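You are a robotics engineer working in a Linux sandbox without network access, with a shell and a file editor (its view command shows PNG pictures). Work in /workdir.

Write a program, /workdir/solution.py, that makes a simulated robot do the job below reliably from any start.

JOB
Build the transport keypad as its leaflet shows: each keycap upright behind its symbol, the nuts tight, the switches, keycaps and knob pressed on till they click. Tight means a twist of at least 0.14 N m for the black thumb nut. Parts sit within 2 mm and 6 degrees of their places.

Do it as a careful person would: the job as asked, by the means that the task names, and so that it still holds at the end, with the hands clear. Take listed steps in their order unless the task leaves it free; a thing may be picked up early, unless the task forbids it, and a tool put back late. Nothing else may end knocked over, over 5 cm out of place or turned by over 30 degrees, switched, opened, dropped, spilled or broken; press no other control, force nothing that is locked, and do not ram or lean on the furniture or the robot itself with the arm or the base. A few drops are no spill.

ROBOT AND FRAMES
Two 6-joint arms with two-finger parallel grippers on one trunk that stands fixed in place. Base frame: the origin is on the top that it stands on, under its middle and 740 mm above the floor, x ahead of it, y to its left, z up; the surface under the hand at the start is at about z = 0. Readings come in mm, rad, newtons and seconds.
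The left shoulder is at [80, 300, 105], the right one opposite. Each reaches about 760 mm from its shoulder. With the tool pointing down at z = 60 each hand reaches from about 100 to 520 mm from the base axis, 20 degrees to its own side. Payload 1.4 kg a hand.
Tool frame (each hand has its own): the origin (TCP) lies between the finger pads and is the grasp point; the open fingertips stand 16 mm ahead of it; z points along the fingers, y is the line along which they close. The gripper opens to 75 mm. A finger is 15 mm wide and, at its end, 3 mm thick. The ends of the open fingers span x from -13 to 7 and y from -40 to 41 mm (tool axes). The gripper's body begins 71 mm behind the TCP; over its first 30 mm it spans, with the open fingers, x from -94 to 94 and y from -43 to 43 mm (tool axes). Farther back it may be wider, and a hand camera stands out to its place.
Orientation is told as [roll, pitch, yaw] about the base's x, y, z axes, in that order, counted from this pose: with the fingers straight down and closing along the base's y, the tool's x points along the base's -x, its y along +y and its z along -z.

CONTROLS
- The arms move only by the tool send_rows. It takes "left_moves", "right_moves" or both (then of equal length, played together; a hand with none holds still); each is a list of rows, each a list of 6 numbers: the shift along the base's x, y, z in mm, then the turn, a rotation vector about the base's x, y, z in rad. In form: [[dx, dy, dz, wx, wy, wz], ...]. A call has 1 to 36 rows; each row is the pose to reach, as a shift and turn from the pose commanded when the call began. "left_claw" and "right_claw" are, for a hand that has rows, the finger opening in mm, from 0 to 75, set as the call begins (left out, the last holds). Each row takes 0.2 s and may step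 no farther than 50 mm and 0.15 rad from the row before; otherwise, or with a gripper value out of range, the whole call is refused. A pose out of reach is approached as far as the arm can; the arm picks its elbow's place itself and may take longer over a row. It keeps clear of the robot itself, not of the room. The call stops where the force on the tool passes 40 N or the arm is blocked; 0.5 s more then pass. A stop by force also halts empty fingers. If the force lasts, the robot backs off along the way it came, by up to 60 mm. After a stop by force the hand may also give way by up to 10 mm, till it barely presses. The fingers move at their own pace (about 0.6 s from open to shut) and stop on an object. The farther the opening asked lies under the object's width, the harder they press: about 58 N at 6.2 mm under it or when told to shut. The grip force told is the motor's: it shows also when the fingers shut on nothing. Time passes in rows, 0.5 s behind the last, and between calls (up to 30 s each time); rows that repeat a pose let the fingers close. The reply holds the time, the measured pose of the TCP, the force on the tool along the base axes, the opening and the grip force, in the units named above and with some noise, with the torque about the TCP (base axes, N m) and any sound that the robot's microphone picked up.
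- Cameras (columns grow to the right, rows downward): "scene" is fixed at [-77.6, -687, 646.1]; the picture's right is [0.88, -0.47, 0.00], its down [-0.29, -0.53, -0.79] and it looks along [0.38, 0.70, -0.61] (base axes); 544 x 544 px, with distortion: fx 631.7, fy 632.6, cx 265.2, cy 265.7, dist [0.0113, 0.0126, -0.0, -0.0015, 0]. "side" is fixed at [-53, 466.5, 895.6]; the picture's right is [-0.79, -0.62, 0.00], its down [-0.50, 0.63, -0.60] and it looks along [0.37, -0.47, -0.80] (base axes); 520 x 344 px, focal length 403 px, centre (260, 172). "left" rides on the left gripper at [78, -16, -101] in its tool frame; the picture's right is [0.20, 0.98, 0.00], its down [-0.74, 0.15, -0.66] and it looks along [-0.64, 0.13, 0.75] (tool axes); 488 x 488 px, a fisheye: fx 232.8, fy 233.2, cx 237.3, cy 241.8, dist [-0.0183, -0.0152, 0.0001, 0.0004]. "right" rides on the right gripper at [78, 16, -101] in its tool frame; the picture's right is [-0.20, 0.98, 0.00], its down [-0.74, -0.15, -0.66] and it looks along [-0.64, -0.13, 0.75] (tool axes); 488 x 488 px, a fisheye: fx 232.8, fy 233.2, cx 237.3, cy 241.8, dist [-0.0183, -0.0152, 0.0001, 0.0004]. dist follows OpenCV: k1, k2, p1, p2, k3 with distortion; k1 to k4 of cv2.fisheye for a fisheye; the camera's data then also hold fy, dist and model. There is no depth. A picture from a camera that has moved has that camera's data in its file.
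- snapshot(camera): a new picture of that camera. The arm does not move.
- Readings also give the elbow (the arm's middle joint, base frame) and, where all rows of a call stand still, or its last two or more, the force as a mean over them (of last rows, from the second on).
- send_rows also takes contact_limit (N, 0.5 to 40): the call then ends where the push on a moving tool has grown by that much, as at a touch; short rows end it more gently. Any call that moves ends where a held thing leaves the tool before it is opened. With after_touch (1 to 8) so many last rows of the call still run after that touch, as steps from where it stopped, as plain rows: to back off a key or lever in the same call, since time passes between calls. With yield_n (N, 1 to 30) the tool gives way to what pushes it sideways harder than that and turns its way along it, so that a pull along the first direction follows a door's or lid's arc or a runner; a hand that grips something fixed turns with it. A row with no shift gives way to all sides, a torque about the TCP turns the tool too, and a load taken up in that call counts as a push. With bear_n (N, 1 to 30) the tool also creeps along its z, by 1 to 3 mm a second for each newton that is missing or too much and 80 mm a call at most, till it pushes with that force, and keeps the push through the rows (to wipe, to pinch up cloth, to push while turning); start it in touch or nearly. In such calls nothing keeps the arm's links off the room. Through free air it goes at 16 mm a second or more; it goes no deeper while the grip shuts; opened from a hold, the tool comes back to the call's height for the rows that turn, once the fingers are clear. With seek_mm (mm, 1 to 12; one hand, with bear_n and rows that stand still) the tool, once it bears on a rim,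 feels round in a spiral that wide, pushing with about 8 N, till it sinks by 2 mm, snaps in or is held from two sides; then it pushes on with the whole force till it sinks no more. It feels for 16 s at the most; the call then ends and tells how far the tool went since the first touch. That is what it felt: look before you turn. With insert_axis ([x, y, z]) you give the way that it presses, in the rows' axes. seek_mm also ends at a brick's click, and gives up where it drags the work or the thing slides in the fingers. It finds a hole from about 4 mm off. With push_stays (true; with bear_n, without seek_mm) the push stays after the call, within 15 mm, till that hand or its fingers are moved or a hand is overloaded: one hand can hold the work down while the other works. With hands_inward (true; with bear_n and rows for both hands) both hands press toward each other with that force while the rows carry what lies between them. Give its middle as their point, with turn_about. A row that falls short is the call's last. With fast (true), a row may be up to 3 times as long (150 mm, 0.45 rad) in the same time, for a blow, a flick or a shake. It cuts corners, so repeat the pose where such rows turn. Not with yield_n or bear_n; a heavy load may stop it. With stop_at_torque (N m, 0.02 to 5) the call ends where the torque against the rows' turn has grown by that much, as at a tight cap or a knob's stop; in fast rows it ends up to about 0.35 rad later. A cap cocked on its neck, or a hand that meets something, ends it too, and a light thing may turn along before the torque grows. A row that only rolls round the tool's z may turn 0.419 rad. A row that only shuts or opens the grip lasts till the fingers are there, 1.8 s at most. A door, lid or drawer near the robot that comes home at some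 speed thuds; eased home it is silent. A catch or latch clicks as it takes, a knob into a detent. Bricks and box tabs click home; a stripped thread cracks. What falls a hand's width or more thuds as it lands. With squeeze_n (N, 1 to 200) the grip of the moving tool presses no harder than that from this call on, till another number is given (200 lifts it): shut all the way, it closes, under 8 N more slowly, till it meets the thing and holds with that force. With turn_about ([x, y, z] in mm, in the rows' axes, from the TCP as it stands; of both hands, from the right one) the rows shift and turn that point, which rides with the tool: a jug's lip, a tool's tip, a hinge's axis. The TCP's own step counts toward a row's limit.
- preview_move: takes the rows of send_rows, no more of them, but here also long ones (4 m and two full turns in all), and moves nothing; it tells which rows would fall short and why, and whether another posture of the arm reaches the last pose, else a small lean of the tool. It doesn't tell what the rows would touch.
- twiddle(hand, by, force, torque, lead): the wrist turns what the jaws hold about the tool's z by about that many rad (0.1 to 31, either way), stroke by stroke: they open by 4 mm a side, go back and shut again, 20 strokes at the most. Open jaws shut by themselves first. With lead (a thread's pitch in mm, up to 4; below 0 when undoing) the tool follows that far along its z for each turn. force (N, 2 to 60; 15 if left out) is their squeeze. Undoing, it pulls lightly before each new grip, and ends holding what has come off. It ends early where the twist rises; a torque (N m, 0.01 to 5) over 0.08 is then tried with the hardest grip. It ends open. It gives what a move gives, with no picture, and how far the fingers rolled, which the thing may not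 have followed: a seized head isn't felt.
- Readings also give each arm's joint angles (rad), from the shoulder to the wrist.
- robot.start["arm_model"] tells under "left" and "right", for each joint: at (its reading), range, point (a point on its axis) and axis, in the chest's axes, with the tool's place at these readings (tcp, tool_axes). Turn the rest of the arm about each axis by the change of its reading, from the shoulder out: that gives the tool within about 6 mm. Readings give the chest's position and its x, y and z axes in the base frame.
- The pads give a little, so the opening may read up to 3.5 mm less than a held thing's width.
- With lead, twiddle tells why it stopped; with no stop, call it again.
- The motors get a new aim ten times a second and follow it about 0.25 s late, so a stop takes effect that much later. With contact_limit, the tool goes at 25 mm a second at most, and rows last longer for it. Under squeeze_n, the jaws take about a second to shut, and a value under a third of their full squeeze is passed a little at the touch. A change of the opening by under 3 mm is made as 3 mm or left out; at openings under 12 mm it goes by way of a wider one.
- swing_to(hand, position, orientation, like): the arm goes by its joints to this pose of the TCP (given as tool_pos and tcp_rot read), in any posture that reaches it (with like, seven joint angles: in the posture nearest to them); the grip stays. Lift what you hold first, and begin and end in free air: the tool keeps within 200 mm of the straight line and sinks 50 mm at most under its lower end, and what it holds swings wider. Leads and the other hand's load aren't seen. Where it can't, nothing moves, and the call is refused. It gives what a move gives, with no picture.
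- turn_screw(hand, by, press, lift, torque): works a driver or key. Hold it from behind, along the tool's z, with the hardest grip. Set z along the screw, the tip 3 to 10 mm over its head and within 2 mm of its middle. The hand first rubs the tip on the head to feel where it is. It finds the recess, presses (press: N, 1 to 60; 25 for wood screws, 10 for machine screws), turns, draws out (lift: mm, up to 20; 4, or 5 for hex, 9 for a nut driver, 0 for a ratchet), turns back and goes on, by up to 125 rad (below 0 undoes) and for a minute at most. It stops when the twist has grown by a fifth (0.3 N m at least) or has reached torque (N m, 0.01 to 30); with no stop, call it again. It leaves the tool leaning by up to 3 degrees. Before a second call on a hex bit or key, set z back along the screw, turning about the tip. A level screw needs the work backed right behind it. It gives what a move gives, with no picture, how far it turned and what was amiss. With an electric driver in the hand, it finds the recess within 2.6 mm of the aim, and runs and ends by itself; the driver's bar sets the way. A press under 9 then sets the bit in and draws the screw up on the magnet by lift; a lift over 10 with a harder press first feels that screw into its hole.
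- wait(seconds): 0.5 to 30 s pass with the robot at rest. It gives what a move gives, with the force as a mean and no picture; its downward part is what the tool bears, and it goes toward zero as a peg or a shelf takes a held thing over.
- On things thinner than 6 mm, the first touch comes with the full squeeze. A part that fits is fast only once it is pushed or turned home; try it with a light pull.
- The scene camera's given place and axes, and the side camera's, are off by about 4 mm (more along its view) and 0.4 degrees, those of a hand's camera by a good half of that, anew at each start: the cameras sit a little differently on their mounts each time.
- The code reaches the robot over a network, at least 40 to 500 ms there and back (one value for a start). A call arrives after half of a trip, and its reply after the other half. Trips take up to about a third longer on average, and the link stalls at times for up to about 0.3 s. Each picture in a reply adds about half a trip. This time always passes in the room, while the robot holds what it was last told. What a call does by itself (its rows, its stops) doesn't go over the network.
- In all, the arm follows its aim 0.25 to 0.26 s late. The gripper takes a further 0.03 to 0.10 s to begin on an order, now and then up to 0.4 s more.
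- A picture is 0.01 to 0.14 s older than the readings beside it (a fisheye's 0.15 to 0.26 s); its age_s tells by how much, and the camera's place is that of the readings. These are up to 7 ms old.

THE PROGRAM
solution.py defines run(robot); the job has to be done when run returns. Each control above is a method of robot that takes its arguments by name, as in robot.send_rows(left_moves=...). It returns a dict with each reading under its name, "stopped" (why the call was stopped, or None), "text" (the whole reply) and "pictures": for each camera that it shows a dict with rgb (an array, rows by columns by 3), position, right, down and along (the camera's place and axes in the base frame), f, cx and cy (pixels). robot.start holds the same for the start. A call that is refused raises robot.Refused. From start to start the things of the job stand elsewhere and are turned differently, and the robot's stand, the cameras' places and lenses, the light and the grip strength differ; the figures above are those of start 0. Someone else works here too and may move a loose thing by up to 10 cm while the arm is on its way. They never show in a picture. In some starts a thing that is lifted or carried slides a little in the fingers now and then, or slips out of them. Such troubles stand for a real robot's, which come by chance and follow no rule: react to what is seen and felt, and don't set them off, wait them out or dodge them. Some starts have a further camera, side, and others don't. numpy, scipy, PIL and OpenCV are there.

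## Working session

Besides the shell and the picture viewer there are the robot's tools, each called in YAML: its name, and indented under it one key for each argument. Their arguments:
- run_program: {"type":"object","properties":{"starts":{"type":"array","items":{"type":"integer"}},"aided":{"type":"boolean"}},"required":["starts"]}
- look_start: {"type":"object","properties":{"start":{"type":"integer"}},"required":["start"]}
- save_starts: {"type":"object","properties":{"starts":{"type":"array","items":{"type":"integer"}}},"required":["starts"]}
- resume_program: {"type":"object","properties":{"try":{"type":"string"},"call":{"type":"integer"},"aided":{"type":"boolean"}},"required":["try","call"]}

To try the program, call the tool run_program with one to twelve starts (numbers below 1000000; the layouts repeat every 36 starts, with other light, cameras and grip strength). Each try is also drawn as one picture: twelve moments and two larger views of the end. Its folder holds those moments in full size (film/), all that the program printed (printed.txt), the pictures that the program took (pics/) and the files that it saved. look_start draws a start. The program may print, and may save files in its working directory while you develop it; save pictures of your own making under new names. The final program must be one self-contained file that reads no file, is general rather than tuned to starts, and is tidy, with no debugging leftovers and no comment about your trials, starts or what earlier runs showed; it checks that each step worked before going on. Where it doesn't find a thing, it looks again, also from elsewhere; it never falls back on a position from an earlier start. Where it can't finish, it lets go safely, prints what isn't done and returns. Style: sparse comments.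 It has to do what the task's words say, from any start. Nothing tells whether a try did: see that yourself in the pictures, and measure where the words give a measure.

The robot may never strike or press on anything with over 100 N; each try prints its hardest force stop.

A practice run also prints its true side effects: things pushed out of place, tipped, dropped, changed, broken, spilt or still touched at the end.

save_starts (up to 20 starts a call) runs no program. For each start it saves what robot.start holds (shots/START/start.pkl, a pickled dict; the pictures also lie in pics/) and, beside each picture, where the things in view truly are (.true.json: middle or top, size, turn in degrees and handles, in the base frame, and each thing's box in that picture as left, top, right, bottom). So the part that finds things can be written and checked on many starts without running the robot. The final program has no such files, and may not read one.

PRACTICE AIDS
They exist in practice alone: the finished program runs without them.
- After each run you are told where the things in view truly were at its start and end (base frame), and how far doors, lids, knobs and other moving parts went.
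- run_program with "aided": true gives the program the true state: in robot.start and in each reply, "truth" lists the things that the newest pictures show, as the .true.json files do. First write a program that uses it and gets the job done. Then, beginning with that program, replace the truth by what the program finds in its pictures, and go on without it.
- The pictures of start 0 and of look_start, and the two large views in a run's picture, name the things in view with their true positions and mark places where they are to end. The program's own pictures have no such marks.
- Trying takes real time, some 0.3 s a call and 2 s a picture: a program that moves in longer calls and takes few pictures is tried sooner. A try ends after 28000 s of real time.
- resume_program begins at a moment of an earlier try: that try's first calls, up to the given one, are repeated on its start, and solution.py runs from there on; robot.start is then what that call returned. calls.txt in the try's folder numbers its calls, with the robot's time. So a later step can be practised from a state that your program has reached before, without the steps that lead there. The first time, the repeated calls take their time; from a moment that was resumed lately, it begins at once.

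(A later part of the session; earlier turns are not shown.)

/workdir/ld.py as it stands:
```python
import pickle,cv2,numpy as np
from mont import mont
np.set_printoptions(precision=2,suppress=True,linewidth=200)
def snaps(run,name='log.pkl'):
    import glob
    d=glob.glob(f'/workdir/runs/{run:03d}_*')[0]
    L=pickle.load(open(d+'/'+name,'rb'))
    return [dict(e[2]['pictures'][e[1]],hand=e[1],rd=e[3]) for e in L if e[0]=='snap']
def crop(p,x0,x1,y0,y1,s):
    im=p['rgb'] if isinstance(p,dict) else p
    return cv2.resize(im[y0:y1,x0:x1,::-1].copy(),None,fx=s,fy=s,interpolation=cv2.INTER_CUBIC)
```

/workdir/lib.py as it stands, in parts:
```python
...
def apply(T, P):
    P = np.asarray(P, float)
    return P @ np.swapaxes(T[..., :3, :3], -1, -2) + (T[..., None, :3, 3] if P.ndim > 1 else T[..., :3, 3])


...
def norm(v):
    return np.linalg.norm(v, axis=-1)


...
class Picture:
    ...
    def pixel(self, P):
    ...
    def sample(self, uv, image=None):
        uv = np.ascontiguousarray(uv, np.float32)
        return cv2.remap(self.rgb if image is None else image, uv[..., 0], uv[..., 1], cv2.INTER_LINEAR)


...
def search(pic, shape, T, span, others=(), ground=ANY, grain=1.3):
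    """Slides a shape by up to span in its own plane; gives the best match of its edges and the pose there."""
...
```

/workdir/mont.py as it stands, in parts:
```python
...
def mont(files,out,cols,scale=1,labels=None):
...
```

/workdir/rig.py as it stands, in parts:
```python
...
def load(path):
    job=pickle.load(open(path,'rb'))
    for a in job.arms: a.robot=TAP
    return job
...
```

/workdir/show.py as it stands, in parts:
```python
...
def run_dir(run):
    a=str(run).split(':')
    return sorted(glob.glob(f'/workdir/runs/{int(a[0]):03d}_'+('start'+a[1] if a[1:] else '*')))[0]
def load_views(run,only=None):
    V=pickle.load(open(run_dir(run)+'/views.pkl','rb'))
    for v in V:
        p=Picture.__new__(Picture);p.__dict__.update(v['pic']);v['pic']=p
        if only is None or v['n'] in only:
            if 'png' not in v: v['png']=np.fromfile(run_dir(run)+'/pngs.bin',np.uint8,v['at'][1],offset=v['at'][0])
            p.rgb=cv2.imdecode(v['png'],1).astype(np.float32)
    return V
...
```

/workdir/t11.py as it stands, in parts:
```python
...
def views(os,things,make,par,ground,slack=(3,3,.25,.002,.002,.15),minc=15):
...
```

```bash
cd /workdir; cat src/f_arm.py src/h_plan.py
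```

```text
# ---------------------------------------------------------------- moving an arm

def stance(hand, T):
    """A tool pose as swing, reach and height of the wrist, and the wrist's three angles."""
    C, q = apply(T, WRIST) - FEET[hand], inverse(hand, T)
    return np.array([q[0], np.hypot(C[0], C[1]), C[2], q[1] + q[2] + q[3] - np.pi, q[4], q[5]])


def from_stance(hand, s):
    R = rz(s[0]) @ ry(s[3]) @ rx(s[4]) @ rz(s[5]) @ DOWN
    return se3(R, FEET[hand] + rz(s[0]) @ (s[1], 0, s[2]) - R @ WRIST)


def drawn_in(hand, s):
    """The pose of a stance, drawn toward the arm's foot as far as its reach requires."""
    s = s.copy()
    for _ in range(100):
        T = from_stance(hand, s)
        q = inverse(hand, T)
        if q[3] < HIGH[3] and q[2] > LOW[2]:
            break
        s[1] -= 2
    return T


def sweep(hand, start, end, step=32.):
    """Poses that lead round the arm's foot from start to end."""
    a, b = stance(hand, start), stance(hand, end)
    fine = [drawn_in(hand, a + (b - a) * t) for t in np.linspace(0, 1, 9)]
    moves = np.array([untwist(inv(A) @ B) for A, B in zip(fine, fine[1:])])
    n = int(8 * max(norm(moves[:, :3]).max() / step, norm(moves[:, 3:]).max() / 0.13) + 0.999)
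    marks = np.r_[(np.arange(n) + 0.5) / n, 1] if n > 1 else [1]
    return [drawn_in(hand, a + (b - a) * t) for t in marks]


def through(hand, marks, step):
    legs = [sweep(hand, A, B, step) for A, B in zip(marks, marks[1:]) if abs(A - B).max() > 0.01]
    return sum(legs, []) or marks[-1:]


def spaced(start, path, pace):
    """The path with poses put in where a step is too long for one row."""
    poses = []
    for A, B in zip([start, *path], path):
        step = untwist(inv(A) @ B)
        n = int(max(norm(step[:3]) / 48, norm(step[3:]) / 0.145) / pace) + 1
        poses += [A @ twist(step * k / n) for k in range(1, n)] + [B]
    return poses


class Setback(Exception):
    """A step went wrong and may be tried again."""


class Stuck(Exception):
    """The job can't go on."""


class Arm(Hand):
    def __init__(self, robot, belief, name):
        super().__init__(belief, name, robot.start)
        self.robot, self.aim, self.reply = robot, self.read, robot.start
        self.held, self.grasp, self.clicked, self.cast = None, 0., False, np.zeros(3)

    def take(self, reply):
        self.reply, self.width = reply, reply[self.name + '_width']
        self.clicked |= 'snap' in (reply.get('heard') or '')
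        self.follow(self.reading(reply))
        return reply

    def send(self, path, claw=None, **options):
        """Run poses given as readings. The robot counts from its own aim, which is tracked here."""
        if claw is not None:
            options[self.name + '_claw'] = float(claw)
        path = spaced(self.aim, path, 3 if options.get('fast') else 1)
        for k in range(0, len(path), 36):
            part = path[k:k + 36]
            rows = [np.r_[T[:3, 3] - self.aim[:3, 3], rotvec(T[:3, :3] @ self.aim[:3, :3].T)].tolist() for T in part]
            reply = self.take(self.robot.send_rows(**{self.name + '_moves': rows}, **options))
            done = not reply['stopped'] and 'out of reach' not in reply['text']
            self.aim = part[-1] if done else self.read
            if self.held and self.width < self.grasp - 5:
                lost, self.held = self.held, None
                lost.lose()
                raise Setback(f'the {lost.kind} slipped out')
            if not done:
                return False
        return True

    def hold(self, part, T):
        """The jaws centre and square a part; it can slide and swing only in their plane."""
        self.held, self.grasp = part, self.width
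        A = carry(at(z=2 - TIP) @ T)
        spread = (1, .5, 1, .04, .04, .02) if part.large else (.4, .15, .35, .005, .01, .005)
        part.put(T, A @ covariance(spread) @ A.T, self, A @ covariance((.8, .03, 1.2, .01 * part.large, .05, 0)) @ A.T)

    def press(self, *goals, step=32., hold=1, **options):
        """Go through true poses; the last may lie beyond what the tool touches."""
        path = through(self.name, [self.aim, *map(self.as_read, goals)], step)
        return self.send(path + path[-1:] * hold, **options)

    def move(self, *goals, **options):
        done = self.press(*goals, **options)
        self.trim()
        return done

    def trim(self):
        """In free air, learn how far the arm rests off its aim."""
        self.aim = self.aim @ twist(0.5 * untwist(inv(self.aim) @ self.read))

    def steer(self, goal, gain=(0.9, 0.9, 0.9), **options):
        """A step to goal that makes up for where the arm rests. No gain in height keeps up a push."""
        lag = rotvec(self.read[:3, :3] @ self.aim[:3, :3].T)
        self.aim = se3(turn(0.7 * lag) @ self.aim[:3, :3], self.aim[:3, 3] + (self.read - self.aim)[:3, 3] * gain)
        return self.press(goal, **{'hold': 0, **options})

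    def miss(self, goal, span=0.):
        """How far the tool is off goal: across, at up to span from it, and in height."""
        d = (self.pose - goal)[:3, 3]
        return norm(d[:2]) + span * abs(rotvec(self.pose[:3, :3] @ goal[:3, :3].T)[2]), d[2]

    def settle(self, goal, across=0.5, height=1., span=0., tries=6):
        for _ in range(tries):
            miss = self.miss(goal, span)
            if miss[0] < across and abs(miss[1]) < height:
                break
            self.steer(goal)

    def lower(self, goal, start, across=0.5, span=0.):
        """Feel down from start over goal till something bears the tool; gives its height over goal."""
        self.settle(up(goal, start), across, 1.5, span)
        z = self.miss(goal)[1]
        while self.miss(goal)[1] - z < 8 and z > -14 and not self.clicked:
            z -= 2.5 if z > start - 9 else 5
            self.steer(up(goal, z), (0.9, 0.9, 0))
        return self.miss(goal)[1]

    def push(self, forces):
        """Push down harder and harder till a click is heard, then ease off."""
        start = self.read
        for force in forces:
            if self.clicked or self.reply['stopped'] or norm((self.read - start)[:3, 3]) > 5:
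                break
            goal = loaded(self.name, self.read, force)
            self.send(sweep(self.name, self.aim, goal, 10) + [goal])
        self.send(sweep(self.name, self.aim, self.read, 15))
        return self.clicked

    def stay(self, rows=2, **options):
        return self.send([self.aim] * rows, **options)

    def picture(self):
        return Picture(self.robot.snapshot(camera=self.name)['pictures'][self.name])


# ---------------------------------------------------------------- planning

HULL = np.array([(x, y, z) for x in (-94, 0, 100) for y in (-45, 45) for z in (-71, -115)], float)
HOVER, RISE, RELAY, SPARE = 50, 22, 1.5, 14


def finger_points(width, margin=2.):
    levels = (TIP, -6, 3), (8, -11, 4), (0, -18, 5.5), (-12, -29, 7), (-34, -45, 16)
    return np.array([(x, side * (width / 2 + y), z) for z, back, thick in levels for side in (1, -1)
                     for x in np.linspace(back - margin, 7 + margin, 5) for y in (0, thick + margin)])


def footprint(thing, margin, step=12):
    """Points all over a thing's underside."""
    x, y = (np.linspace(-half, half, int(2 * half / step) + 2) for half in thing.size[:2] / 2 + margin)
    return np.stack(np.broadcast_arrays(x, y[:, None], thing.bottom), -1).reshape(-1, 3)


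def cross_grips(width, tips):
    return [(down(z=tips + TIP, yaw=k * np.pi / 2), width, 0) for k in range(4)]


def edge_grips(depths, pitches):
    return [(se3(ry(pitch * DEG), (x, 0, -depth)) @ down(z=TIP, yaw=yaw), 50, (x / 70) ** 2 + (pitch / 20) ** 2 + cost)
            for x in range(-90, 91, 15) for yaw in (0, np.pi) for pitch in pitches for depth, cost in depths]


class Part(Thing):
    """A thing that is handled.

    ways are (tool pose in its axes, width there, cost). It belongs at seat on home, which it first meets entry higher;
    once it has sunk to within sunk of the seat, forces are tried on it till it clicks."""

    def __init__(self, belief, kind, shape, ways, squeeze, turns=1, home=None, seat=None, entry=0., sunk=0., forces=()):
        super().__init__(belief, kind, shape, turns)
        poses, self.widths, self.costs = map(np.array, zip(*ways[:max(len(ways) // turns, 1)]))
        self.spins = at(yaw=np.arange(turns) * 2 * np.pi / turns)
        self.grips = self.spins[:, None] @ poses
        self.squeeze, self.home, self.seat, self.entry, self.sunk, self.forces = squeeze, home, seat, entry, sunk, forces
        self.origin, self.done = None, False

    @property
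    def nominal(self):
        return self.home.nominal @ self.seat if self.home else np.eye(4)

    @property
    def hover(self):
        return HOVER - self.nominal[2, 3] - self.bottom


class Bench:
    """The work place: what lies where, what the hands reach and how a part can get to its seat."""

    def __init__(self, robot):
        belief = Belief()
        self.arms = [Arm(robot, belief, name) for name in FEET]
        self.trays = [Thing(belief, 'rack', tray_shape((-70, 70))), Thing(belief, 'tray', tray_shape(()))]
        ribs = [(T, (36, 8)[k % 2], 0.5 * (k % 2)) for k, (T, _, _) in enumerate(cross_grips(0, BASE_TOP + 1))]
        spacers = [(down(x, 0, 0.5 + TIP, yaw), 34.5, 2 + (x / 50) ** 2) for x in (-52.5, 16.5) for yaw in (0, np.pi)]
        self.base = base = Part(belief, 'base', base_shape(), ribs, 60)
        self.board = Part(belief, 'board', board_shape(), edge_grips(((4.6, 0), (3.2, 0.5)), (-24, -12, 0, 12, 24)) + spacers, 30,
                          1, base, at(z=BOARD_TOP), STUD_TOP - BOSS_TOP, 2.5)
        self.plate = plate = Part(belief, 'plate', plate_shape(), edge_grips(((4, 0),), (0,)), 30,
                                  1, base, at(z=PLATE_TOP), STUD_TOP - PLATE_TOP + PLATE, 2.5)
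        self.nuts = [Part(belief, 'nut', nut_shape(), cross_grips(20.7, 5.5), 20, 24, base, at(x, 0, PLATE_TOP), STUD_TOP - PLATE_TOP, 9)
                     for x in STUDS]
        self.switches = [Part(belief, 'switch', switch_shape(), cross_grips(13.1, 7.3), 40, 4, plate, at(x, 0, -FLANGE), FLANGE, 2.3, (12, 17, 22))
                         for x in KEYS]
        self.caps = [Part(belief, name, cap_shape(*look), cross_grips(16.9, 3), 30, {'white': 4, 'red': 4, 'purple': 2}.get(name, 1),
                          plate, at(x, 0, 8.2), 3, 3, (13, 18, 23, 26)) for x, (name, look) in zip(KEYS, CAPS.items())]
        self.knob = Part(belief, 'knob', knob_shape(), cross_grips(30.7, 6), 40, 24, self.board, at(ENCODER, 0, 7.8), 10, 5, (13, 18, 23, 27))
        self.small = [*self.nuts, *self.switches, *self.caps, self.knob]
        self.parts = [self.board, plate, *self.small]
        self.things = [*self.trays, base, *self.parts]

    def gap(self, P, *without):
        """How far sets of points stay off the table and the things, up to 20; nothing may pass under a thing."""
        least = np.minimum(P[..., 2], 20)
        for thing in self.things:
            if not thing.known or thing in without:
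                continue
            Q = apply(inv(thing.pose), P)
            near = (abs(Q[..., :2]) < thing.size[:2] / 2 + 20).all(-1)
            Q, apart = Q[near], least[near]
            for s in thing.shape:
                if np.ptp(s.A[:, 2]) > 0.1:
                    apart = np.minimum(apart, (Q @ s.N.T - s.d)[:, s.N[:, 2] > -0.5].max(-1))
            least[near] = apart
        return least.min(-1)

    def inset(self, x, y):
        """How far places lie inside the nearer tray's edge."""
        P = np.stack(np.broadcast_arrays(x, y, 0.), -1)
        return np.max([(t.size[:2] / 2 - abs(apply(inv(t.T), P)[..., :2])).min(-1) if t.T is not None else P[..., 2] - 99
                       for t in self.trays], 0)

    def ground(self, x, y):
        return TRAY_TOP * (self.inset(x, y) > 0)

    def before_leaflet(self, P):
        """How far points lie before the leaflet, which leans back behind the trays, and how far beside it."""
        Q = P - np.mean([t.T[:3, 3] for t in self.trays], 0)
        return 172 + 0.3 * Q[..., 2] - Q[..., 0], abs(Q[..., 1]) - 260

    def leeway(self, P):
        """How far sets of points stay off the mast, the arms' feet, the sides and the leaflet."""
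        x, y, (left, right) = P[..., 0], P[..., 1], (t.T[1, 3] for t in self.trays)
        feet = np.hypot(x - FEET['left'][0], abs(y) - FEET['left'][1]) - 50
        return np.min([np.hypot(x, y) - 45, feet, left + 280 - y, y - right + 300, np.maximum(*self.before_leaflet(P))], 0).min(-1)

    def clearance(self, arm, T):
        """How far the gripper's body and the wrist stay off the surroundings and the other arm."""
        wrist = apply(T, WRIST)
        motor = wrist + 100 * unit((wrist - FEET[arm.name]) * (1, 1, 0))
        P = np.concatenate([apply(T, HULL), motor[..., None, :]], -2)
        return np.minimum(self.leeway(P), (P[..., 1] * np.sign(FEET[arm.name][1])).min(-1) + 230)

    def strain(self, arm, T, rise=0.):
        """The cost of working at tool poses; infinite where they are out of reach or too near the surroundings."""
        room, cost = np.minimum(arm.room(T), arm.room(up(T, rise))), np.full(T.shape[:-2], np.inf)
        clear = self.clearance(arm, T[room > 0])
        cost[room > 0] = np.where(clear > 0, np.exp(-room[room > 0] / 0.1) + np.exp(-abs(clear) / 15), np.inf)
        return cost

    def picking(self, arm, part):
        """The cost of each grip on a part where it lies."""
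        T = part.pose @ part.grips
        points = np.array([np.vstack([finger_points(w), finger_points(w + SPARE)]) for w in part.widths])
        gap = self.gap(apply(T, points), part, *self.parts[:(part is not self.base) * (2 - part.large)])
        return self.strain(arm, T, RISE) + part.costs + np.where(gap > -0.3, np.exp(-abs(gap) / 0.7), np.inf)

    def placing(self, arm, part, poses, ways=slice(None)):
        """The cost of each grip on a part that stands loose at poses."""
        return self.strain(arm, poses[..., None, None, :, :] @ part.grips[:, ways], RISE)

    def seating(self, arm, part, bases, ways=slice(None)):
        """The cost of each grip on a part at its seat. Keys leave room for fingers only across the base; nuts need a stroke."""
        grips = part.nominal @ part.grips[:, ways]
        usable = (abs(grips[..., 1, 1]) > 0.7) | (part.kind == 'nut')
        cost = np.full(bases.shape[:-2] + usable.shape, np.inf)
        cost[..., usable] = self.strain(arm, bases[..., None, :, :] @ grips[usable], part.hover)
        if part.kind == 'nut':
            cost = np.mean([np.roll(cost, k, -2) for k in range(-3, 4)], 0) + np.isinf(cost).mean(-2, keepdims=True) * 3 - 1
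        return cost

    def transfer(self, part, putting, poses):
        """The least cost of taking a part straight to each of poses."""
        best = np.full(poses.shape[:-2], np.inf)
        for arm in self.arms:
            cost = self.picking(arm, part).min(0)
            ways = np.argsort(cost)[:min(np.isfinite(cost).sum(), 24)]
            if len(ways):
                best = np.minimum(best, (putting(arm, part, poses, ways).min(-2) + cost[ways]).min(-1))
        return best

    def best_grip(self, part, putting, pose):
        """Cost, arm and grip for taking a part straight to pose."""
        costs = np.array([self.picking(arm, part) + putting(arm, part, pose).min(0) for arm in self.arms])
        side, spin, way = np.unravel_index(costs.argmin(), costs.shape)
        return costs.min(), self.arms[side], (spin, way)

    def base_place(self):
        """Where on the table the base serves best, all parts considered, or None."""
        poses = at(*np.meshgrid(np.arange(130, 400, 15), np.arange(-240, 241, 15), np.arange(0, 360, 10) * DEG, indexing='ij')[:2], 0,
                   np.arange(0, 360, 10) * DEG).reshape(-1, 4, 4)
        points = footprint(self.base, 10, 30)
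        points = points[abs(points[:, :2] / points[-1, :2]).max(1) > 0.99]
        poses = poses[norm(apply(poses, points)[..., :2]).min(-1) > 60]
        poses = poses[self.gap(apply(poses, points), self.base) > 0]
        total = self.transfer(self.base, self.placing, poses)
        for part in self.parts:
            poses, total = poses[np.isfinite(total)], total[np.isfinite(total)]
            cost = self.transfer(part, self.seating, poses) if part.T is not None else np.inf
            if not part.large or part.T is None:
                cost = np.minimum(cost, RELAY + np.min([self.seating(arm, part, poses).min((-1, -2)) for arm in self.arms], 0))
            total = total + cost * (3 if part.large else 1)
        return poses[total.argmin()] if np.isfinite(total).any() else None

    def stopover(self, part):
        """A free place to which a hand can take a small part and from which a hand can seat it, or None."""
        x, y = (a.ravel() for a in np.meshgrid(np.arange(120., 480, 20), np.arange(-500., 501, 20)))
        places = at(x, y, self.ground(x, y))[abs(self.inset(x, y)) > 15]
        places = places[self.gap(apply(up(places, 1), footprint(part, 24)), part) > 0.5]
        poses = (places[:, None] @ at(yaw=np.arange(0, 2 * np.pi / part.turns - 0.01, np.pi / 6))).reshape(-1, 4, 4)
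        onward = [(self.placing(arm, part, poses).min(-2) + self.seating(arm, part, self.base.pose).min(0)).min(-1) for arm in self.arms]
        cost = self.transfer(part, self.placing, poses) + np.min(onward, 0) + norm(poses[:, :2, 3] - part.pose[:2, 3]) / 1000
        return poses[cost.argmin()] if np.isfinite(cost).any() else None

    def vantage(self, arm, point, roll):
        """A tool pose from which the hand's camera has a near view of a point, and its cost."""
        swing = np.arctan2(*(point - FEET[arm.name])[1::-1])
        options = [(pitch, turned, far) for pitch in (0, 0.2, 0.4, 0.6) for turned in np.arange(-1.5, 1.6, 0.3) for far in (75, 100, 130, 170)]
        T = np.array([se3(rz(swing) @ ry(-pitch) @ rz(turned) @ DOWN, point) @ at(-25, 0, -far) for pitch, turned, far in options])
        pitch, turned, far = np.transpose(options)
        cost = self.strain(arm, T) + pitch + 0.5 * (turned - roll) ** 2 + far / 50
        cost[self.gap(apply(T, finger_points(75))) < 15] = np.inf
        return cost.min(), T[cost.argmin()]

    def route(self, arm, goal):
        """Readings that lead up, back from the leaflet, across and down to goal, as low and direct as keeps clear of everything."""
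        points, ends = finger_points(arm.width + SPARE), (arm.pose, goal)
        if arm.held:
            points = np.vstack([points, apply(arm.held.T, footprint(arm.held, 2))])
        readings, options, bulky = (arm.aim, arm.as_read(goal)), [], arm.held and arm.held.large
        backs = [at(x=min(self.before_leaflet(apply(T, points))[0].min() - 10, 0) * bool(bulky)) for T in ends]
        for height, radius in itertools.product((30, 42, 54, 70, 85)[0 if self.base.known else 3:], (500, 380, 330, 280, 230)):
            above = [up(read, max(height - apply(T, points)[:, 2].min(), 0)) for read, T in zip(readings, ends)]
            outer = [stance(arm.name, back @ read) for back, read in zip(backs, above)]
            inner = [np.where(np.arange(6) == 1, np.minimum(s, radius), s) for s in outer]
            marks = [drawn_in(arm.name, s) for s in (outer[0], *inner, outer[1])]
            T = np.array([arm.chain(inverse(arm.name, read))[-1] for read in through(arm.name, marks, 12)])
            P = apply(T, points)
            margin = min(self.gap(P, arm.held).min() - (18 if bulky else 11), self.clearance(arm, T).min() + 3,
                         self.leeway(P).min() if bulky else np.inf)
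            first, last = (drawn_in(arm.name, stance(arm.name, read)) for read in above)
            options.append((margin, [readings[0], first, *marks, last, readings[1]]))
            if margin > 0:
                break
        note('route', margin, max(o[0] for o in options), height, radius)
        return through(arm.name, max(options, key=lambda o: o[0])[1], 20 if bulky else 32)
```

```bash
cd /workdir; cat rig.py dev_full.py show.py zk.py t28.py st.sh; ls runs | tail -30; nproc
```

```text
# development harness: logging, overlays, checkpoints
import os
os.environ['OMP_NUM_THREADS']=os.environ['OPENBLAS_NUM_THREADS']='1'
import sys,pickle,time,traceback;sys.path.insert(0,'/workdir')
import lib
from lib import *
cv2.setNumThreads(1)
D6=np.array([1,1,1,1/DEG,1/DEG,1/DEG])
np.set_printoptions(precision=2,suppress=True,linewidth=220)
class Tap:
    limit=2700;over=False
    def __init__(s,robot): s.r=robot;s.start=robot.start;s.n=0;s.Refused=robot.Refused;s.log=[('start',{},robot.start)];s.f=open('out.txt','w');s.t=0
    def __getattr__(s,k):
        def call(**kw):
            if s.t>s.limit and not s.over: s.over=True;raise Stuck('dev time limit')
            r=getattr(s.r,k)(**kw);s.n+=1;s.log.append((k,kw,{a:b for a,b in r.items() if a!='pictures'}));s.t=r.get('time',s.t);return r
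        return call
    def say(s,*a): print('[%d t%.0f]'%(s.n,s.t),*['%.2f'%x if isinstance(x,float) else x*D6 if isinstance(x,np.ndarray) and x.shape==(6,) else x for x in a],file=s.f,flush=True)
TAP=None
def say(*a): TAP.say(*a)
def extra(r): return [l for l in r['text'].split('\n') if not l.startswith(('left_','right_','time','chest','right joints','left joints','stops so far'))]
def hook():
    fit=View.fit;init=View.__init__;see=View.see
    def init2(s,arm,things,pic=None):
        init(s,arm,things,pic);s.drawn=[];s.n=TAP.n
        s.rec=dict(n=s.n,q=arm.q.copy(),play=arm.play.copy(),width=arm.width,name=arm.name,read=arm.read,drawn=s.drawn,pic={k:v for k,v in s.pic.__dict__.items() if k not in('rgb','gradient','ids')},lens=arm.lens,C=s.camera,cast=arm.cast,all=[],held=arm.held and arm.held.kind)
        b=cv2.imencode('.png',s.pic.rgb.astype(np.uint8))[1].tobytes();f=open('pngs.bin','ab' if VIEWS else 'wb');s.rec['at']=(f.tell(),len(b));f.write(b);f.close();VIEWS.append(s.rec)
    def fit2(s,th):
        t0=time.process_time();H,f=fit(s,th);Z=inv(s.camera)@th.pose
        if sys._getframe(1).f_code.co_name=='trial': return H,f
        say('  fit',th.kind,'%.2f %d s%d'%(f.score,f.count,f.surprise),untwist(inv(Z)@f.T),'sd',np.sqrt(np.diag(H@s.arm.belief.P@H.T))[:3],'%.2fs'%(time.process_time()-t0))
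        s.drawn.append((th.kind,f.T,f.score,f.count));s.rec.update(lens=s.arm.lens,C=s.camera,cast=s.arm.cast,all=[(t.kind,inv(s.camera)@t.pose) for t in s.things if t.known])
        return H,f
    View.fit=fit2;View.__init__=init2
    lib.note=lambda *a:say('#',*a)
def tap(robot):
    global TAP
    TAP=Tap(robot)
    take=Arm.take
    def take2(s,r):
        take(s,r);P=s.pose;k,kw,_=TAP.log[-1]
        o={a.split('_')[-1]:round(b,1) for a,b in kw.items() if 'moves' not in a};n=len(kw.get(s.name+'_moves',[]))
        say(s.name[0],n,o or '',P[:3,3].round(1),'y%.1f t%.1f'%(yaw_of(P@se3(DOWN,(0,0,0)))/DEG,tilt_of(P)/DEG),'F',np.round(r.get(s.name+'_mean force',r[s.name+'_force']),1),'Tz',r[s.name+'_ft_torque'][2],'w',s.width,r[s.name+'_grip_force'],*extra(r));return r
    Arm.take=take2;hook()
    lib.print=lambda *a:say('!!',*a)
    for name in('pick','set_down','fit_on','find','screw','set_base','move_to','inspect'):
        def wrap_(f,name=name):
            def g(s,*a,**k):
                say('==',name,*[getattr(x,'kind',getattr(x,'name',untwist(x) if isinstance(x,np.ndarray) else str(x).replace('np.int64',''))) for x in a],'cpu%.0f'%time.process_time());return f(s,*a,**k)
            return g
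        setattr(Job,name,wrap_(getattr(Job,name)))
    return TAP
VIEWS=[]
def finish(job=None):
    if job:
        for t in job.things: say('END',t.kind,untwist(t.pose) if t.known else None,getattr(t,'done',''))
    say('cpu%.0f'%time.process_time())
    pickle.dump(VIEWS,open('views.pkl','wb'))
    pickle.dump(TAP.log,open('calls.pkl','wb'))
def save(name,job):
    for a in job.arms: a.robot=None
    pickle.dump(job,open(name+'.pkl','wb'));say('CHECKPOINT',name)
    for a in job.arms: a.robot=TAP
def load(path):
    job=pickle.load(open(path,'rb'))
    for a in job.arms: a.robot=TAP
    return job
def dev(robot,body):
    robot=tap(robot);job=None
    try: job=Job(robot);body(job)
    except Exception: say('CRASH',traceback.format_exc());print(traceback.format_exc()[-300:])
    finally: finish(job)
import sys; sys.path.insert(0,'/workdir')
from rig import *
def body(job):
    try: job.build()
    except (Stuck,Setback) as e: say('STUCK',e);print('STUCK',e)
    else: say('BUILT');print('BUILT')
    job.leave()
def run(robot): dev(robot,body)
# show.py RUN[:START] n1 n2 ... : overlays of the fits in the views taken at those calls
from viz import *
import sys,glob
def shape_of(kind):
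    if kind in CAPS: return cap_shape(*CAPS[kind])
    return tray_shape((-70,70) if kind=='rack' else ()) if kind in('rack','tray') else getattr(lib,kind+'_shape')()
def run_dir(run):
    a=str(run).split(':')
    return sorted(glob.glob(f'/workdir/runs/{int(a[0]):03d}_'+('start'+a[1] if a[1:] else '*')))[0]
def load_views(run,only=None):
    V=pickle.load(open(run_dir(run)+'/views.pkl','rb'))
    for v in V:
        p=Picture.__new__(Picture);p.__dict__.update(v['pic']);v['pic']=p
        if only is None or v['n'] in only:
            if 'png' not in v: v['png']=np.fromfile(run_dir(run)+'/pngs.bin',np.uint8,v['at'][1],offset=v['at'][0])
            p.rgb=cv2.imdecode(v['png'],1).astype(np.float32)
    return V
if __name__=='__main__':
    a=sys.argv[1:];s=2;box=(0,488,0,400);cols=2;plain=False
    while a[0][0]=='-':
        o=a.pop(0)
        if o=='-z': s=4;box=(160,320,130,290);cols=3
        if o=='-s': s=1.3;cols=3
        if o=='-p': plain=True
    V={v['n']:v for v in load_views(a[0],[int(n) for n in a[1:]])};ims=[]
    for n in a[1:]:
        v=V[int(n)];kinds=[d[0] for d in v['drawn']]
        ims.append(draw(v['pic'],[] if plain else [(shape_of(d[0]),d[1]) for d in v['drawn']],s,box,[(fingers(v['width'],1.2),inv(v['lens']))]+[(shape_of(k),T) for k,T in v['all'] if k not in kinds]))
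    mont(ims,'/workdir/v/a.png',min(cols,len(ims)),labels=a[1:])
# zk.py RUN KIND WHEN START... : zoom on the held part at its first fit after the grip
from show import *
import re
run,kind=sys.argv[1:3];ims=[];lab=[]
for st in sys.argv[3:]:
    t=open(run_dir(f'{run}:{st}')+'/out.txt').read();m=re.search(r'# grip %s.*?\[(\d+) t\d+\]   fit %s (\S+) (\d+)'%(kind,kind),t,re.S)
    if not m: continue
    n=int(m[1]);v=[v for v in load_views(f'{run}:{st}',[n]) if v['n']==n][0]
    ims.append(draw(v['pic'],[(shape_of(d[0]),d[1]) for d in v['drawn'] if d[0]==kind][:1],5,(205,285,150,230),[(fingers(v['width'],1.2),inv(v['lens']))]));lab.append(f'{st} {m[2]} {m[3]}')
mont(ims,'/workdir/v/a.png',4,labels=lab)
import os
from show import *
import re
np.set_printoptions(precision=2,suppress=True,linewidth=200)
if not os.path.exists('/tmp/knob.pkl'):
    D=[]
    for d in sorted(glob.glob('runs/021_*')):
        st=d.split('start')[1];t=open(d+'/out.txt').read();ns=sorted({int(n) for n in re.findall(r'\[(\d+) t\d+\]   fit knob',t)})
        g=re.search(r'\[(\d+) t\d+\] # grip knob',t);g=int(g[1]) if g else 1e9
        if st=='288': ns=[n for n in ns if n<=773]
        for v in load_views(f'21:{st}',ns):
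            if v['n'] in ns and any(k=='knob' for k,T in v['all']):
                T=[x[1] for x in v['drawn'] if x[0]=='knob'][0 if v['held'] else -1]
                ph='far' if v['n']<60 else 'near' if v['n']<g else 'held' if v['held'] else 'seat'
                v['pic'].rgb=v['pic'].rgb.astype(np.uint8)
                D.append((st,v['n'],ph,v['pic'],T,[(fingers(v['width'],1.2),inv(v['lens']))]+[(shape_of(k),Z) for k,Z in v['all'] if k!='knob']))
    pickle.dump(D,open('/tmp/knob.pkl','wb'))
D=pickle.load(open('/tmp/knob.pkl','rb'))
for d in D: d[3].rgb=d[3].rgb.astype(np.float32)
c=lambda d:disc(d,n=24)
M={'old':knob_shape(),
 'any+side':[prism(ANY,c(30),0,15.7,crease=True)],
 'dark':[prism(ANY,c(30),0,15.7,weight=0),decal((95,93,95),c(30.2),15.8)],
 'dark+side':[prism(ANY,c(30),0,15.7,weight=.5),decal((95,93,95),c(30.2),15.8)],
 'cham':[Solid(ANY,(c(30.4),0),(c(30.4),15.2),(c(28.6),16.2))],
 'cham+top':[Solid(ANY,(c(30.4),0),(c(30.4),15.2),(c(28.6),16.2),crease=True)],
 'cham+dark':[Solid((95,93,95),(c(30.4),0),(c(30.4),15.2),(c(28.6),16.2),side=(150,145,140),crease=True)],
 'cham+dark2':[Solid((95,93,95),(c(30.4),0),(c(30.4),15.2),(c(28.6),16.2),side=ANY,crease=True)],
}
if __name__=='__main__':
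  for name,sh in M.items():
    R={}
    for st,n,ph,pic,T,others in D:
        f=Fit(pic,sh,T,(1.5,1.5,.3,.01,.01,.01),others,TABLE,(3,2,2))
        off=max(Fit(pic,sh,T@at(*o),(1.5,1.5,.3,.01,.01,.01),others,TABLE,(3,2,2)).score for o in((8,0),(-8,0),(0,8),(0,-8)))
        R.setdefault(ph,[]).append((f.score,f.count,off,*(f.T-T)[:3,3]))
    print(name.ljust(10),*['%s %.2f/%.2f n%.0f off%.2f d%.1f,%.1f sd%.1f |'%(ph,np.min(r,0)[0],np.mean(r,0)[0],np.mean(r,0)[1],np.max(r,0)[2],*np.mean(r,0)[3:5],np.std(r,0)[3:5].max()) for ph,r in R.items()])
#!/bin/bash
# st.sh RUN : setbacks per start
for d in runs/$1_start*; do echo ${d#*start} $(grep -h '!!\|STUCK\|CRASH' $d/out.txt | sed 's/; trying again//; s/ t[0-9]*\] !! the//; s/\[//' | cut -c1-60 | tr '\n' ';' | cut -c1-${2:-330}); done
017_start221
017_start226
017_start227
017_start236
018_start252
018_start255
018_start258
018_start259
018_start260
018_start264
018_start267
018_start273
018_start276
018_start278
018_start279
018_start285
019_start259
020_start259
021_start288
021_start289
021_start290
021_start292
021_start293
021_start296
021_start297
021_start298
021_start299
021_start301
021_start302
021_start314
2
```

```bash
cd /workdir; ls runs/021_start289 runs/021_start289/film; ls runs/021_start289/pics | head; ls; cat runs/021_start289/printed.txt | head
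```

```text
runs/021_start289:
calls.pkl
calls.txt
film
film.png
out.txt
pics
pngs.bin
printed.txt
solution.py
views.pkl

runs/021_start289/film:
00_0s.png
01_43s.png
02_100s.png
03_156s.png
04_222s.png
05_313s.png
06_432s.png
07_615s.png
08_847s.png
09_991s.png
10_1163s.png
11_1353s.png
000_left.json
000_left.png
000_right.json
000_right.png
000_scene.json
000_scene.png
000_side.json
000_side.png
002_left.json
002_left.png
__pycache__
ba.py
build.py
cam0.py
dev.py
dev_full.py
ev.py
fake.py
k0.py
kin.py
lay0.py
ld.py
lib.py
mont.py
o1.txt
o2.txt
pics
rig.py
rp.py
runs
shots
show.py
solution.py
src
st.sh
start0
t1.py
t10.py
t11.py
t12.py
t13.py
t14.py
t15.py
t16.pkl
t16.py
t17.py
t18.py
t19.py
t2.py
t20.py
t21.py
t22.py
t23.py
t24.py
t25.py
t26.py
t27.py
t28.py
t29.py
t3.pkl
t3.py
t4.py
t5.py
t6.py
t7.py
t8.py
t9.py
test_a.py
test_b.py
test_c.py
v
viz.py
zk.py
BUILT
```

View /workdir/runs/021_start289/film.png

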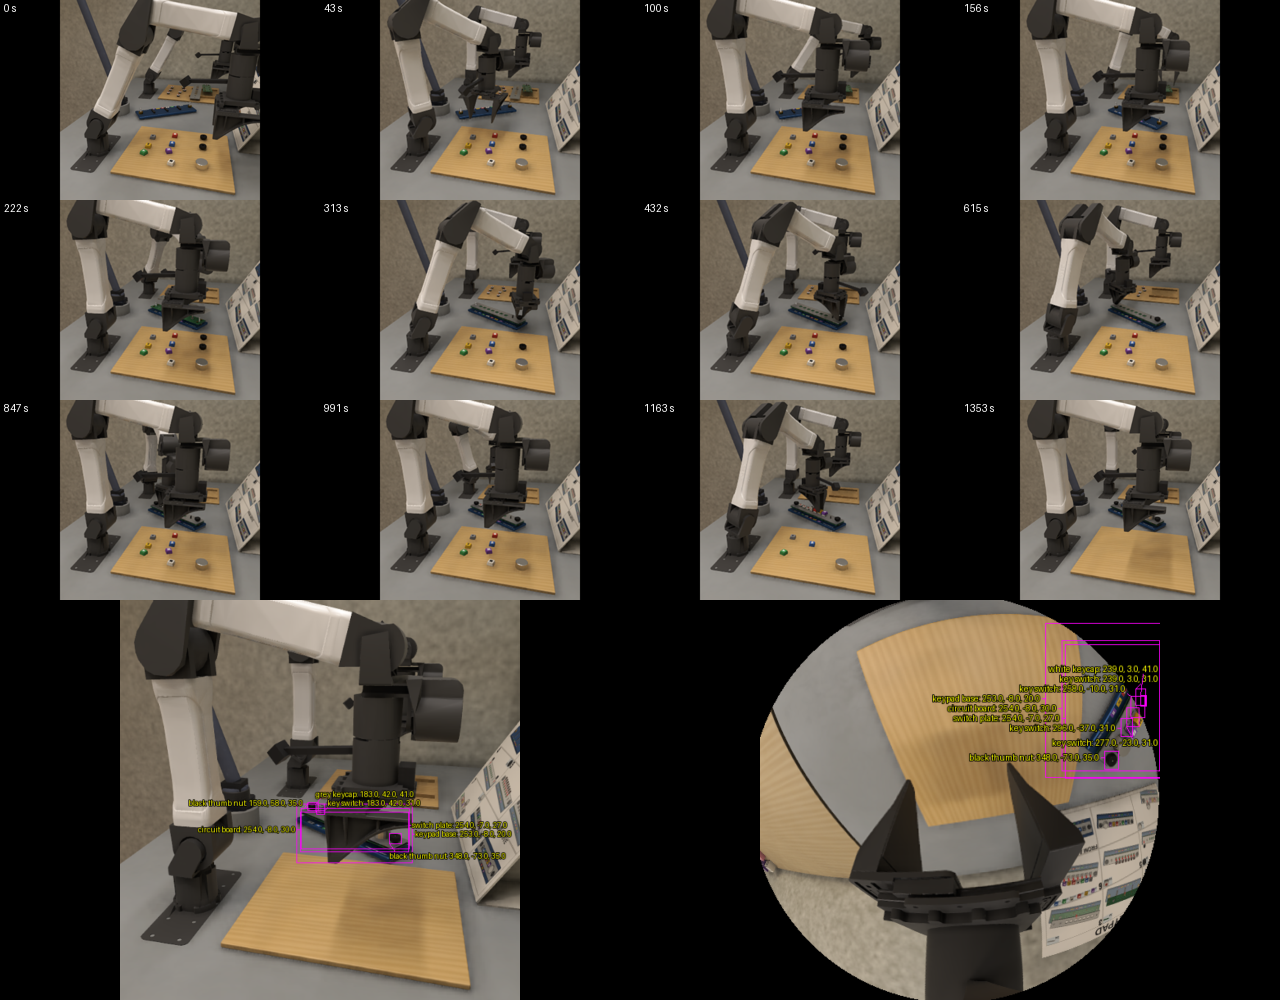

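```bash
cd /workdir; cat viz.py mont.py; ls -la runs/021_start289/pics | tail -5; ls runs/021_start289/pics | wc -l
```

```text
from ld import *
import lib
from lib import *
def draw(pic,items,s=3,box=None,others=()):
    im=cv2.resize(np.clip(pic.rgb[...,::-1],0,255).astype(np.uint8),None,fx=s,fy=s,interpolation=cv2.INTER_CUBIC)
    U=[]
    for n,(shape,T) in enumerate(items):
        try: P=contour(pic,shape,T,list(others)+[x for m,x in enumerate(items) if m!=n],step=1.5)[0]
        except Exception as e: continue
        uv=(pic.pixel(apply(T,P))+0.5)*s-0.5;U.append(uv)
        for u in uv: cv2.circle(im,(int(u[0]*8),int(u[1]*8)),5,[(0,255,255),(255,0,255),(255,255,0),(0,0,255)][n%4],-1,cv2.LINE_AA,3)
    if box is None and U and len(np.vstack(U)):
        U=np.vstack(U);a=np.maximum(U.min(0)-8*s,0).astype(int);b=(U.max(0)+8*s).astype(int)
        return im[a[1]:b[1],a[0]:b[0]]
    if box is None: return im
    return im[int(box[2]*s):int(box[3]*s),int(box[0]*s):int(box[1]*s)]
D6=np.array([1,1,1,1/DEG,1/DEG,1/DEG])
import cv2,numpy as np,sys,os
def mont(files,out,cols,scale=1,labels=None):
    ims=[]
    for i,f in enumerate(files):
        im=cv2.imread(f) if isinstance(f,str) else f
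        if im is None: continue
        if scale!=1: im=cv2.resize(im,None,fx=scale,fy=scale,interpolation=cv2.INTER_CUBIC if scale>1 else cv2.INTER_AREA)
        im=im.copy()
        cv2.putText(im,str(labels[i]) if labels else (f[-28:] if isinstance(f,str) else str(i)),(3,14),0,0.45,(0,255,255),1)
        ims.append(im)
    H=max(i.shape[0] for i in ims);W=max(i.shape[1] for i in ims)
    rows=(len(ims)+cols-1)//cols
    M=np.zeros((rows*H,cols*W,3),np.uint8)
    for k,im in enumerate(ims):
        M[k//cols*H:k//cols*H+im.shape[0],k%cols*W:k%cols*W+im.shape[1]]=im
    cv2.imwrite(out,M)
if __name__=='__main__':
    mont(sys.argv[4:],sys.argv[1],int(sys.argv[2]),float(sys.argv[3]))
-rw-r--r-- 1 agent agent 332232 Jan  1  1970 915_right.png
-rw-r--r-- 1 agent agent    275 Jan  1  1970 917_right.json
-rw-r--r-- 1 agent agent 306933 Jan  1  1970 917_right.png
-rw-r--r-- 1 agent agent    272 Jan  1  1970 919_right.json
-rw-r--r-- 1 agent agent 314750 Jan  1  1970 919_right.png
280
```

```bash
cd /workdir; cat > endv.py <<'E'
# endv.py RUN [START...] : the last near view of each try, laid flat in the base's frame
from show import *
run=sys.argv[1];ims=[];lab=[]
for d in sorted(glob.glob(f'runs/{int(run):03d}_start*')):
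    st=d.split('start')[1]
    if sys.argv[2:] and st not in sys.argv[2:]: continue
    V=pickle.load(open(d+'/views.pkl','rb'));n=V[-1]['n']
    v=[x for x in load_views(f'{run}:{st}',[n]) if x['n']==n][-1]
    B=[T for k,T in v['all'] if k=='base']
    if not B: continue
    x,y=np.meshgrid(np.arange(-140,140,.45),np.arange(50,-62,-.45))
    P=apply(B[0],np.stack([x,y,0*x+42],-1))
    ims.append(v['pic'].sample(v['pic'].pixel(P)).clip(0,255).astype(np.uint8)[...,::-1]);lab.append(st)
mont(ims,'v/a.png',2,labels=lab)
E
python3 endv.py 21 289 290 292 297 298 299 301 302 314
```

```text
(no output)
```

View /workdir/v/a.png

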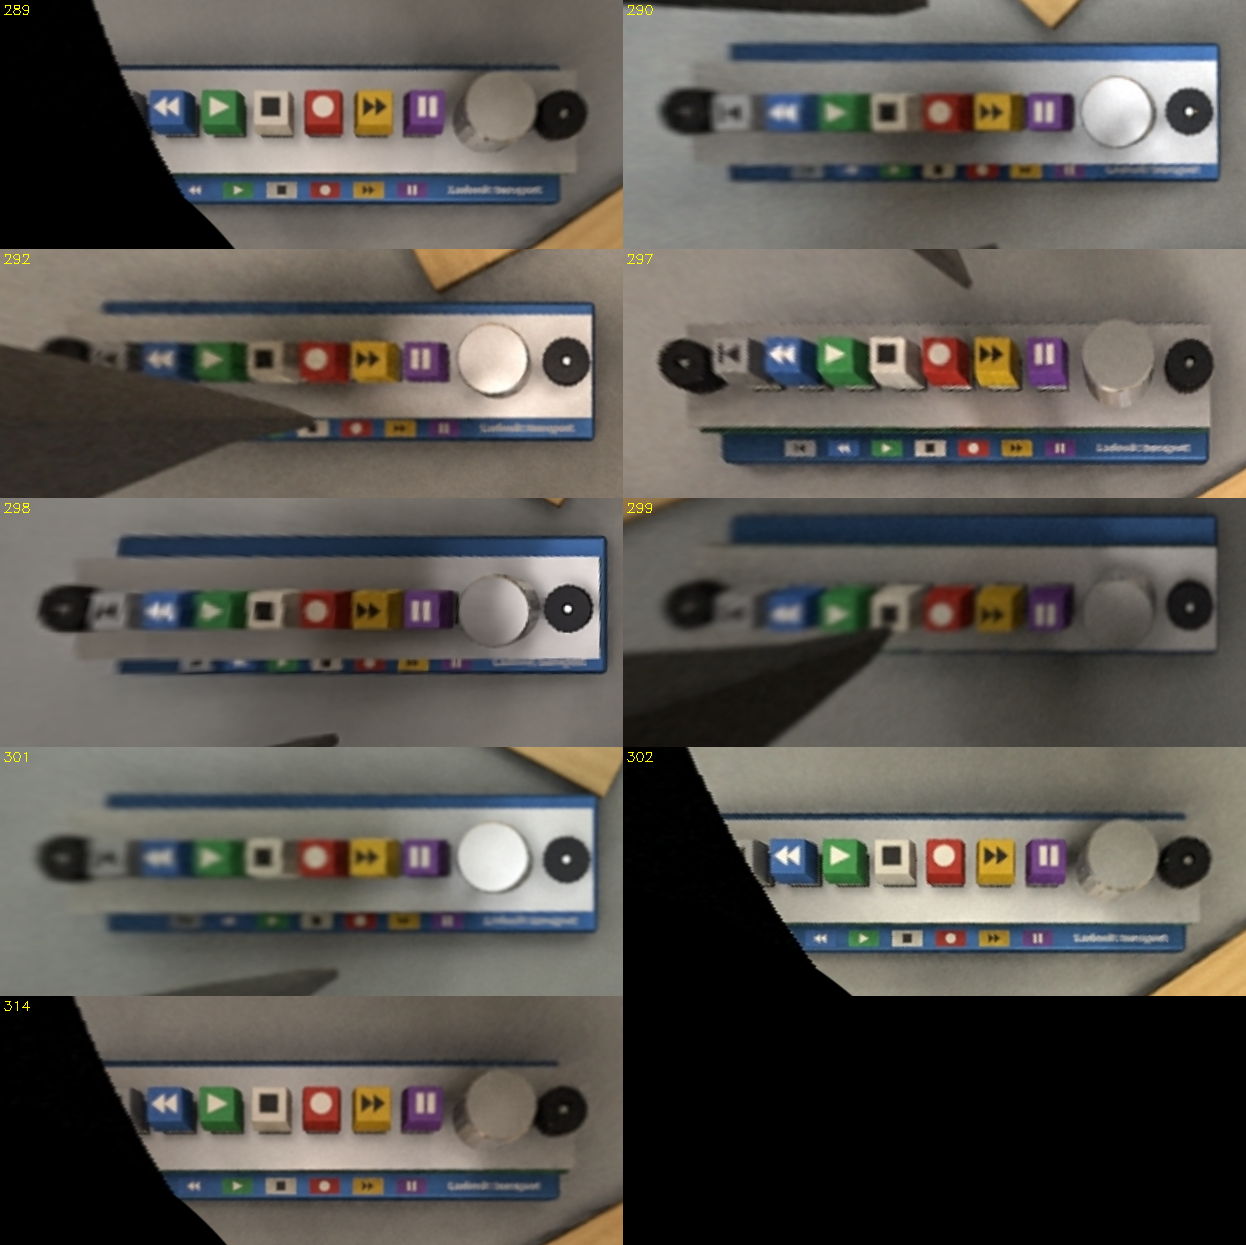

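```bash
cd /workdir; cat > t30.py <<'E'
from show import *
import re
ims=[];lab=[]
for st in ('289','297','302','314'):
    t=open(run_dir(f'21:{st}')+'/out.txt').read()
    for kind in ('switch','white','red','purple','knob'):
        m=re.search(r'== pick \w+ %s.*?\[(\d+) t\d+\]   fit %s (\S+) (\d+)'%(kind,kind),t,re.S)
        n=int(m[1]);v=[v for v in load_views(f'21:{st}',[n]) if v['n']==n][0]
        T=[d[1] for d in v['drawn'] if d[0]==kind][0]
        r=22 if kind=='knob' else 14
        x,y=np.meshgrid(np.linspace(-r,r,240),np.linspace(r,-r,240))
        P=apply(T,np.stack([x,y,0*x+(15 if kind=='knob' else 10.5)],-1))
        ims.append(v['pic'].sample(v['pic'].pixel(P)).clip(0,255).astype(np.uint8)[...,::-1]);lab.append(st)
mont(ims,'v/a.png',5,labels=lab)
E
python3 t30.py; ls v | head -50
```

```text
a.png
b.png
lay.png
```

View /workdir/v/a.png

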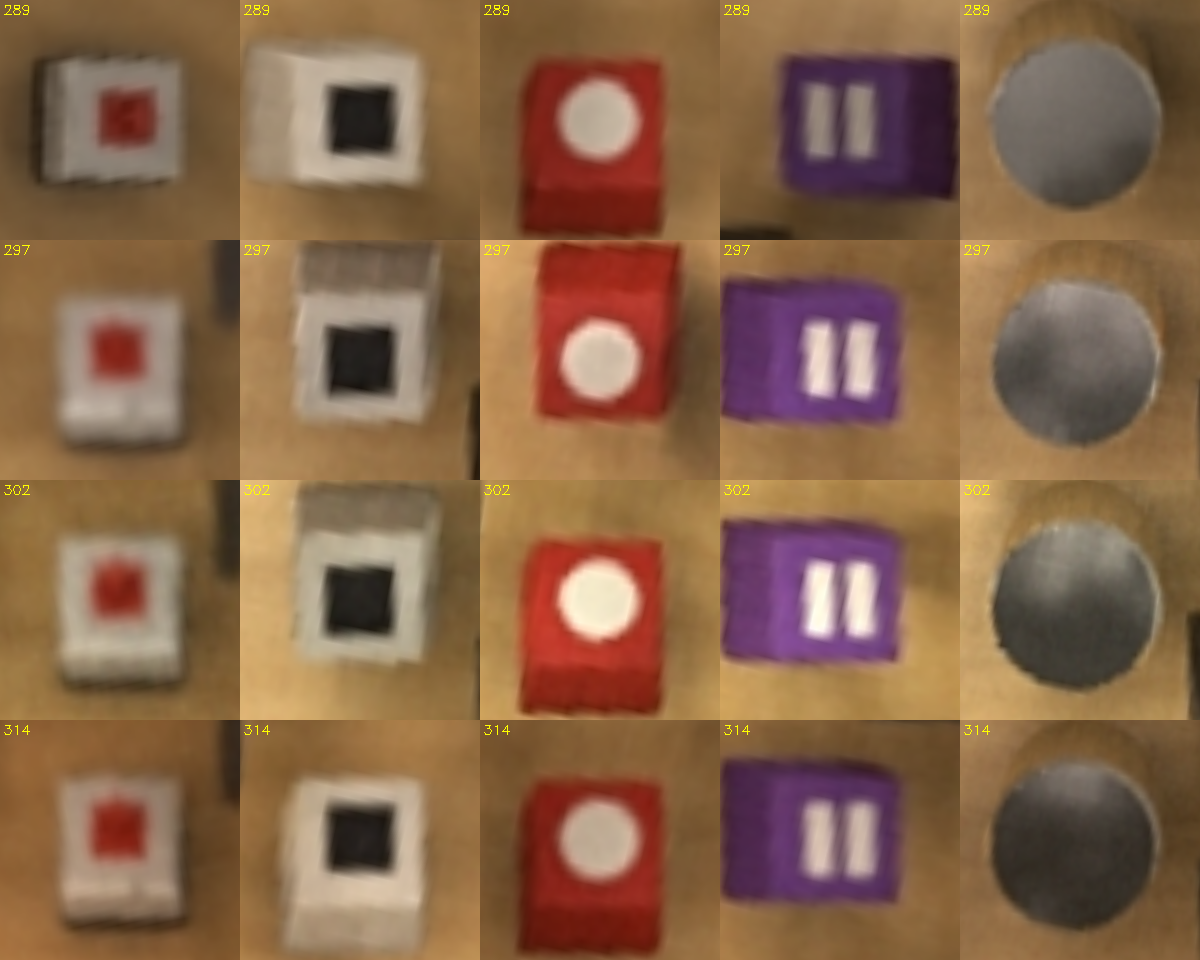

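```bash
cd /workdir; cat > t31.py <<'E'
# data set of first in-hand views
from show import *
import re
D=[]
for d in sorted(glob.glob('runs/021_*')):
    st=d.split('start')[1];t=open(d+'/out.txt').read()
    ms=[(m[1],int(m[2])) for m in re.finditer(r'# grip (\w+) .*?\[(\d+) t\d+\]   fit \1 ',t,re.S) if m[1] not in('base','board','plate')]
    V={v['n']:v for v in load_views(f'21:{st}',[n for k,n in ms])}
    for k,n in ms:
        v=V[n]
        if v['held']!=k: continue
        T=[x[1] for x in v['drawn'] if x[0]==k][0]
        v['pic'].rgb=v['pic'].rgb.astype(np.uint8)
        others=[(kk,Z) for kk,Z in v['all'] if not(kk==k and norm((Z-T)[:3,3])<15) and norm(Z[:3,3]-T[:3,3])<(300 if kk in('base','board','plate','tray','rack') else 80)]
        D.append(dict(st=st,n=n,kind=k,pic=v['pic'],T=T,width=v['width'],lens=v['lens'],others=others))
pickle.dump(D,open('/tmp/held.pkl','wb'));print(len(D))
E
python3 t31.py; grep -c 'slipped' runs/018_*/out.txt runs/017_*/out.txt| grep -v ':0'; grep -n 'slipped\|is not where' runs/021_*/out.txt | cut -c1-120 | head -40
```

```text
189
runs/018_start278/out.txt:1
runs/021_start288/out.txt:1271:[760 t1256] !! the knob is not where it was; trying again
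runs/021_start289/out.txt:700:[391 t744] !! the switch is not where it was; trying again
runs/021_start292/out.txt:559:[298 t552] !! the nut is not where it was; trying again
runs/021_start293/out.txt:204:[50 t122] !! the base slipped out; trying again
runs/021_start293/out.txt:307:[122 t231] !! the plate slipped out; trying again
runs/021_start293/out.txt:1196:[713 t1155] !! the white slipped out; trying again
runs/021_start299/out.txt:1327:[802 t1282] !! the knob is not where it was; trying again
runs/021_start299/out.txt:1344:[807 t1289] !! the knob is not where it was; trying again
runs/021_start302/out.txt:994:[590 t1180] !! the switch is not where it was; trying again
runs/021_start314/out.txt:946:[558 t955] !! the switch is not where it was; trying again
```

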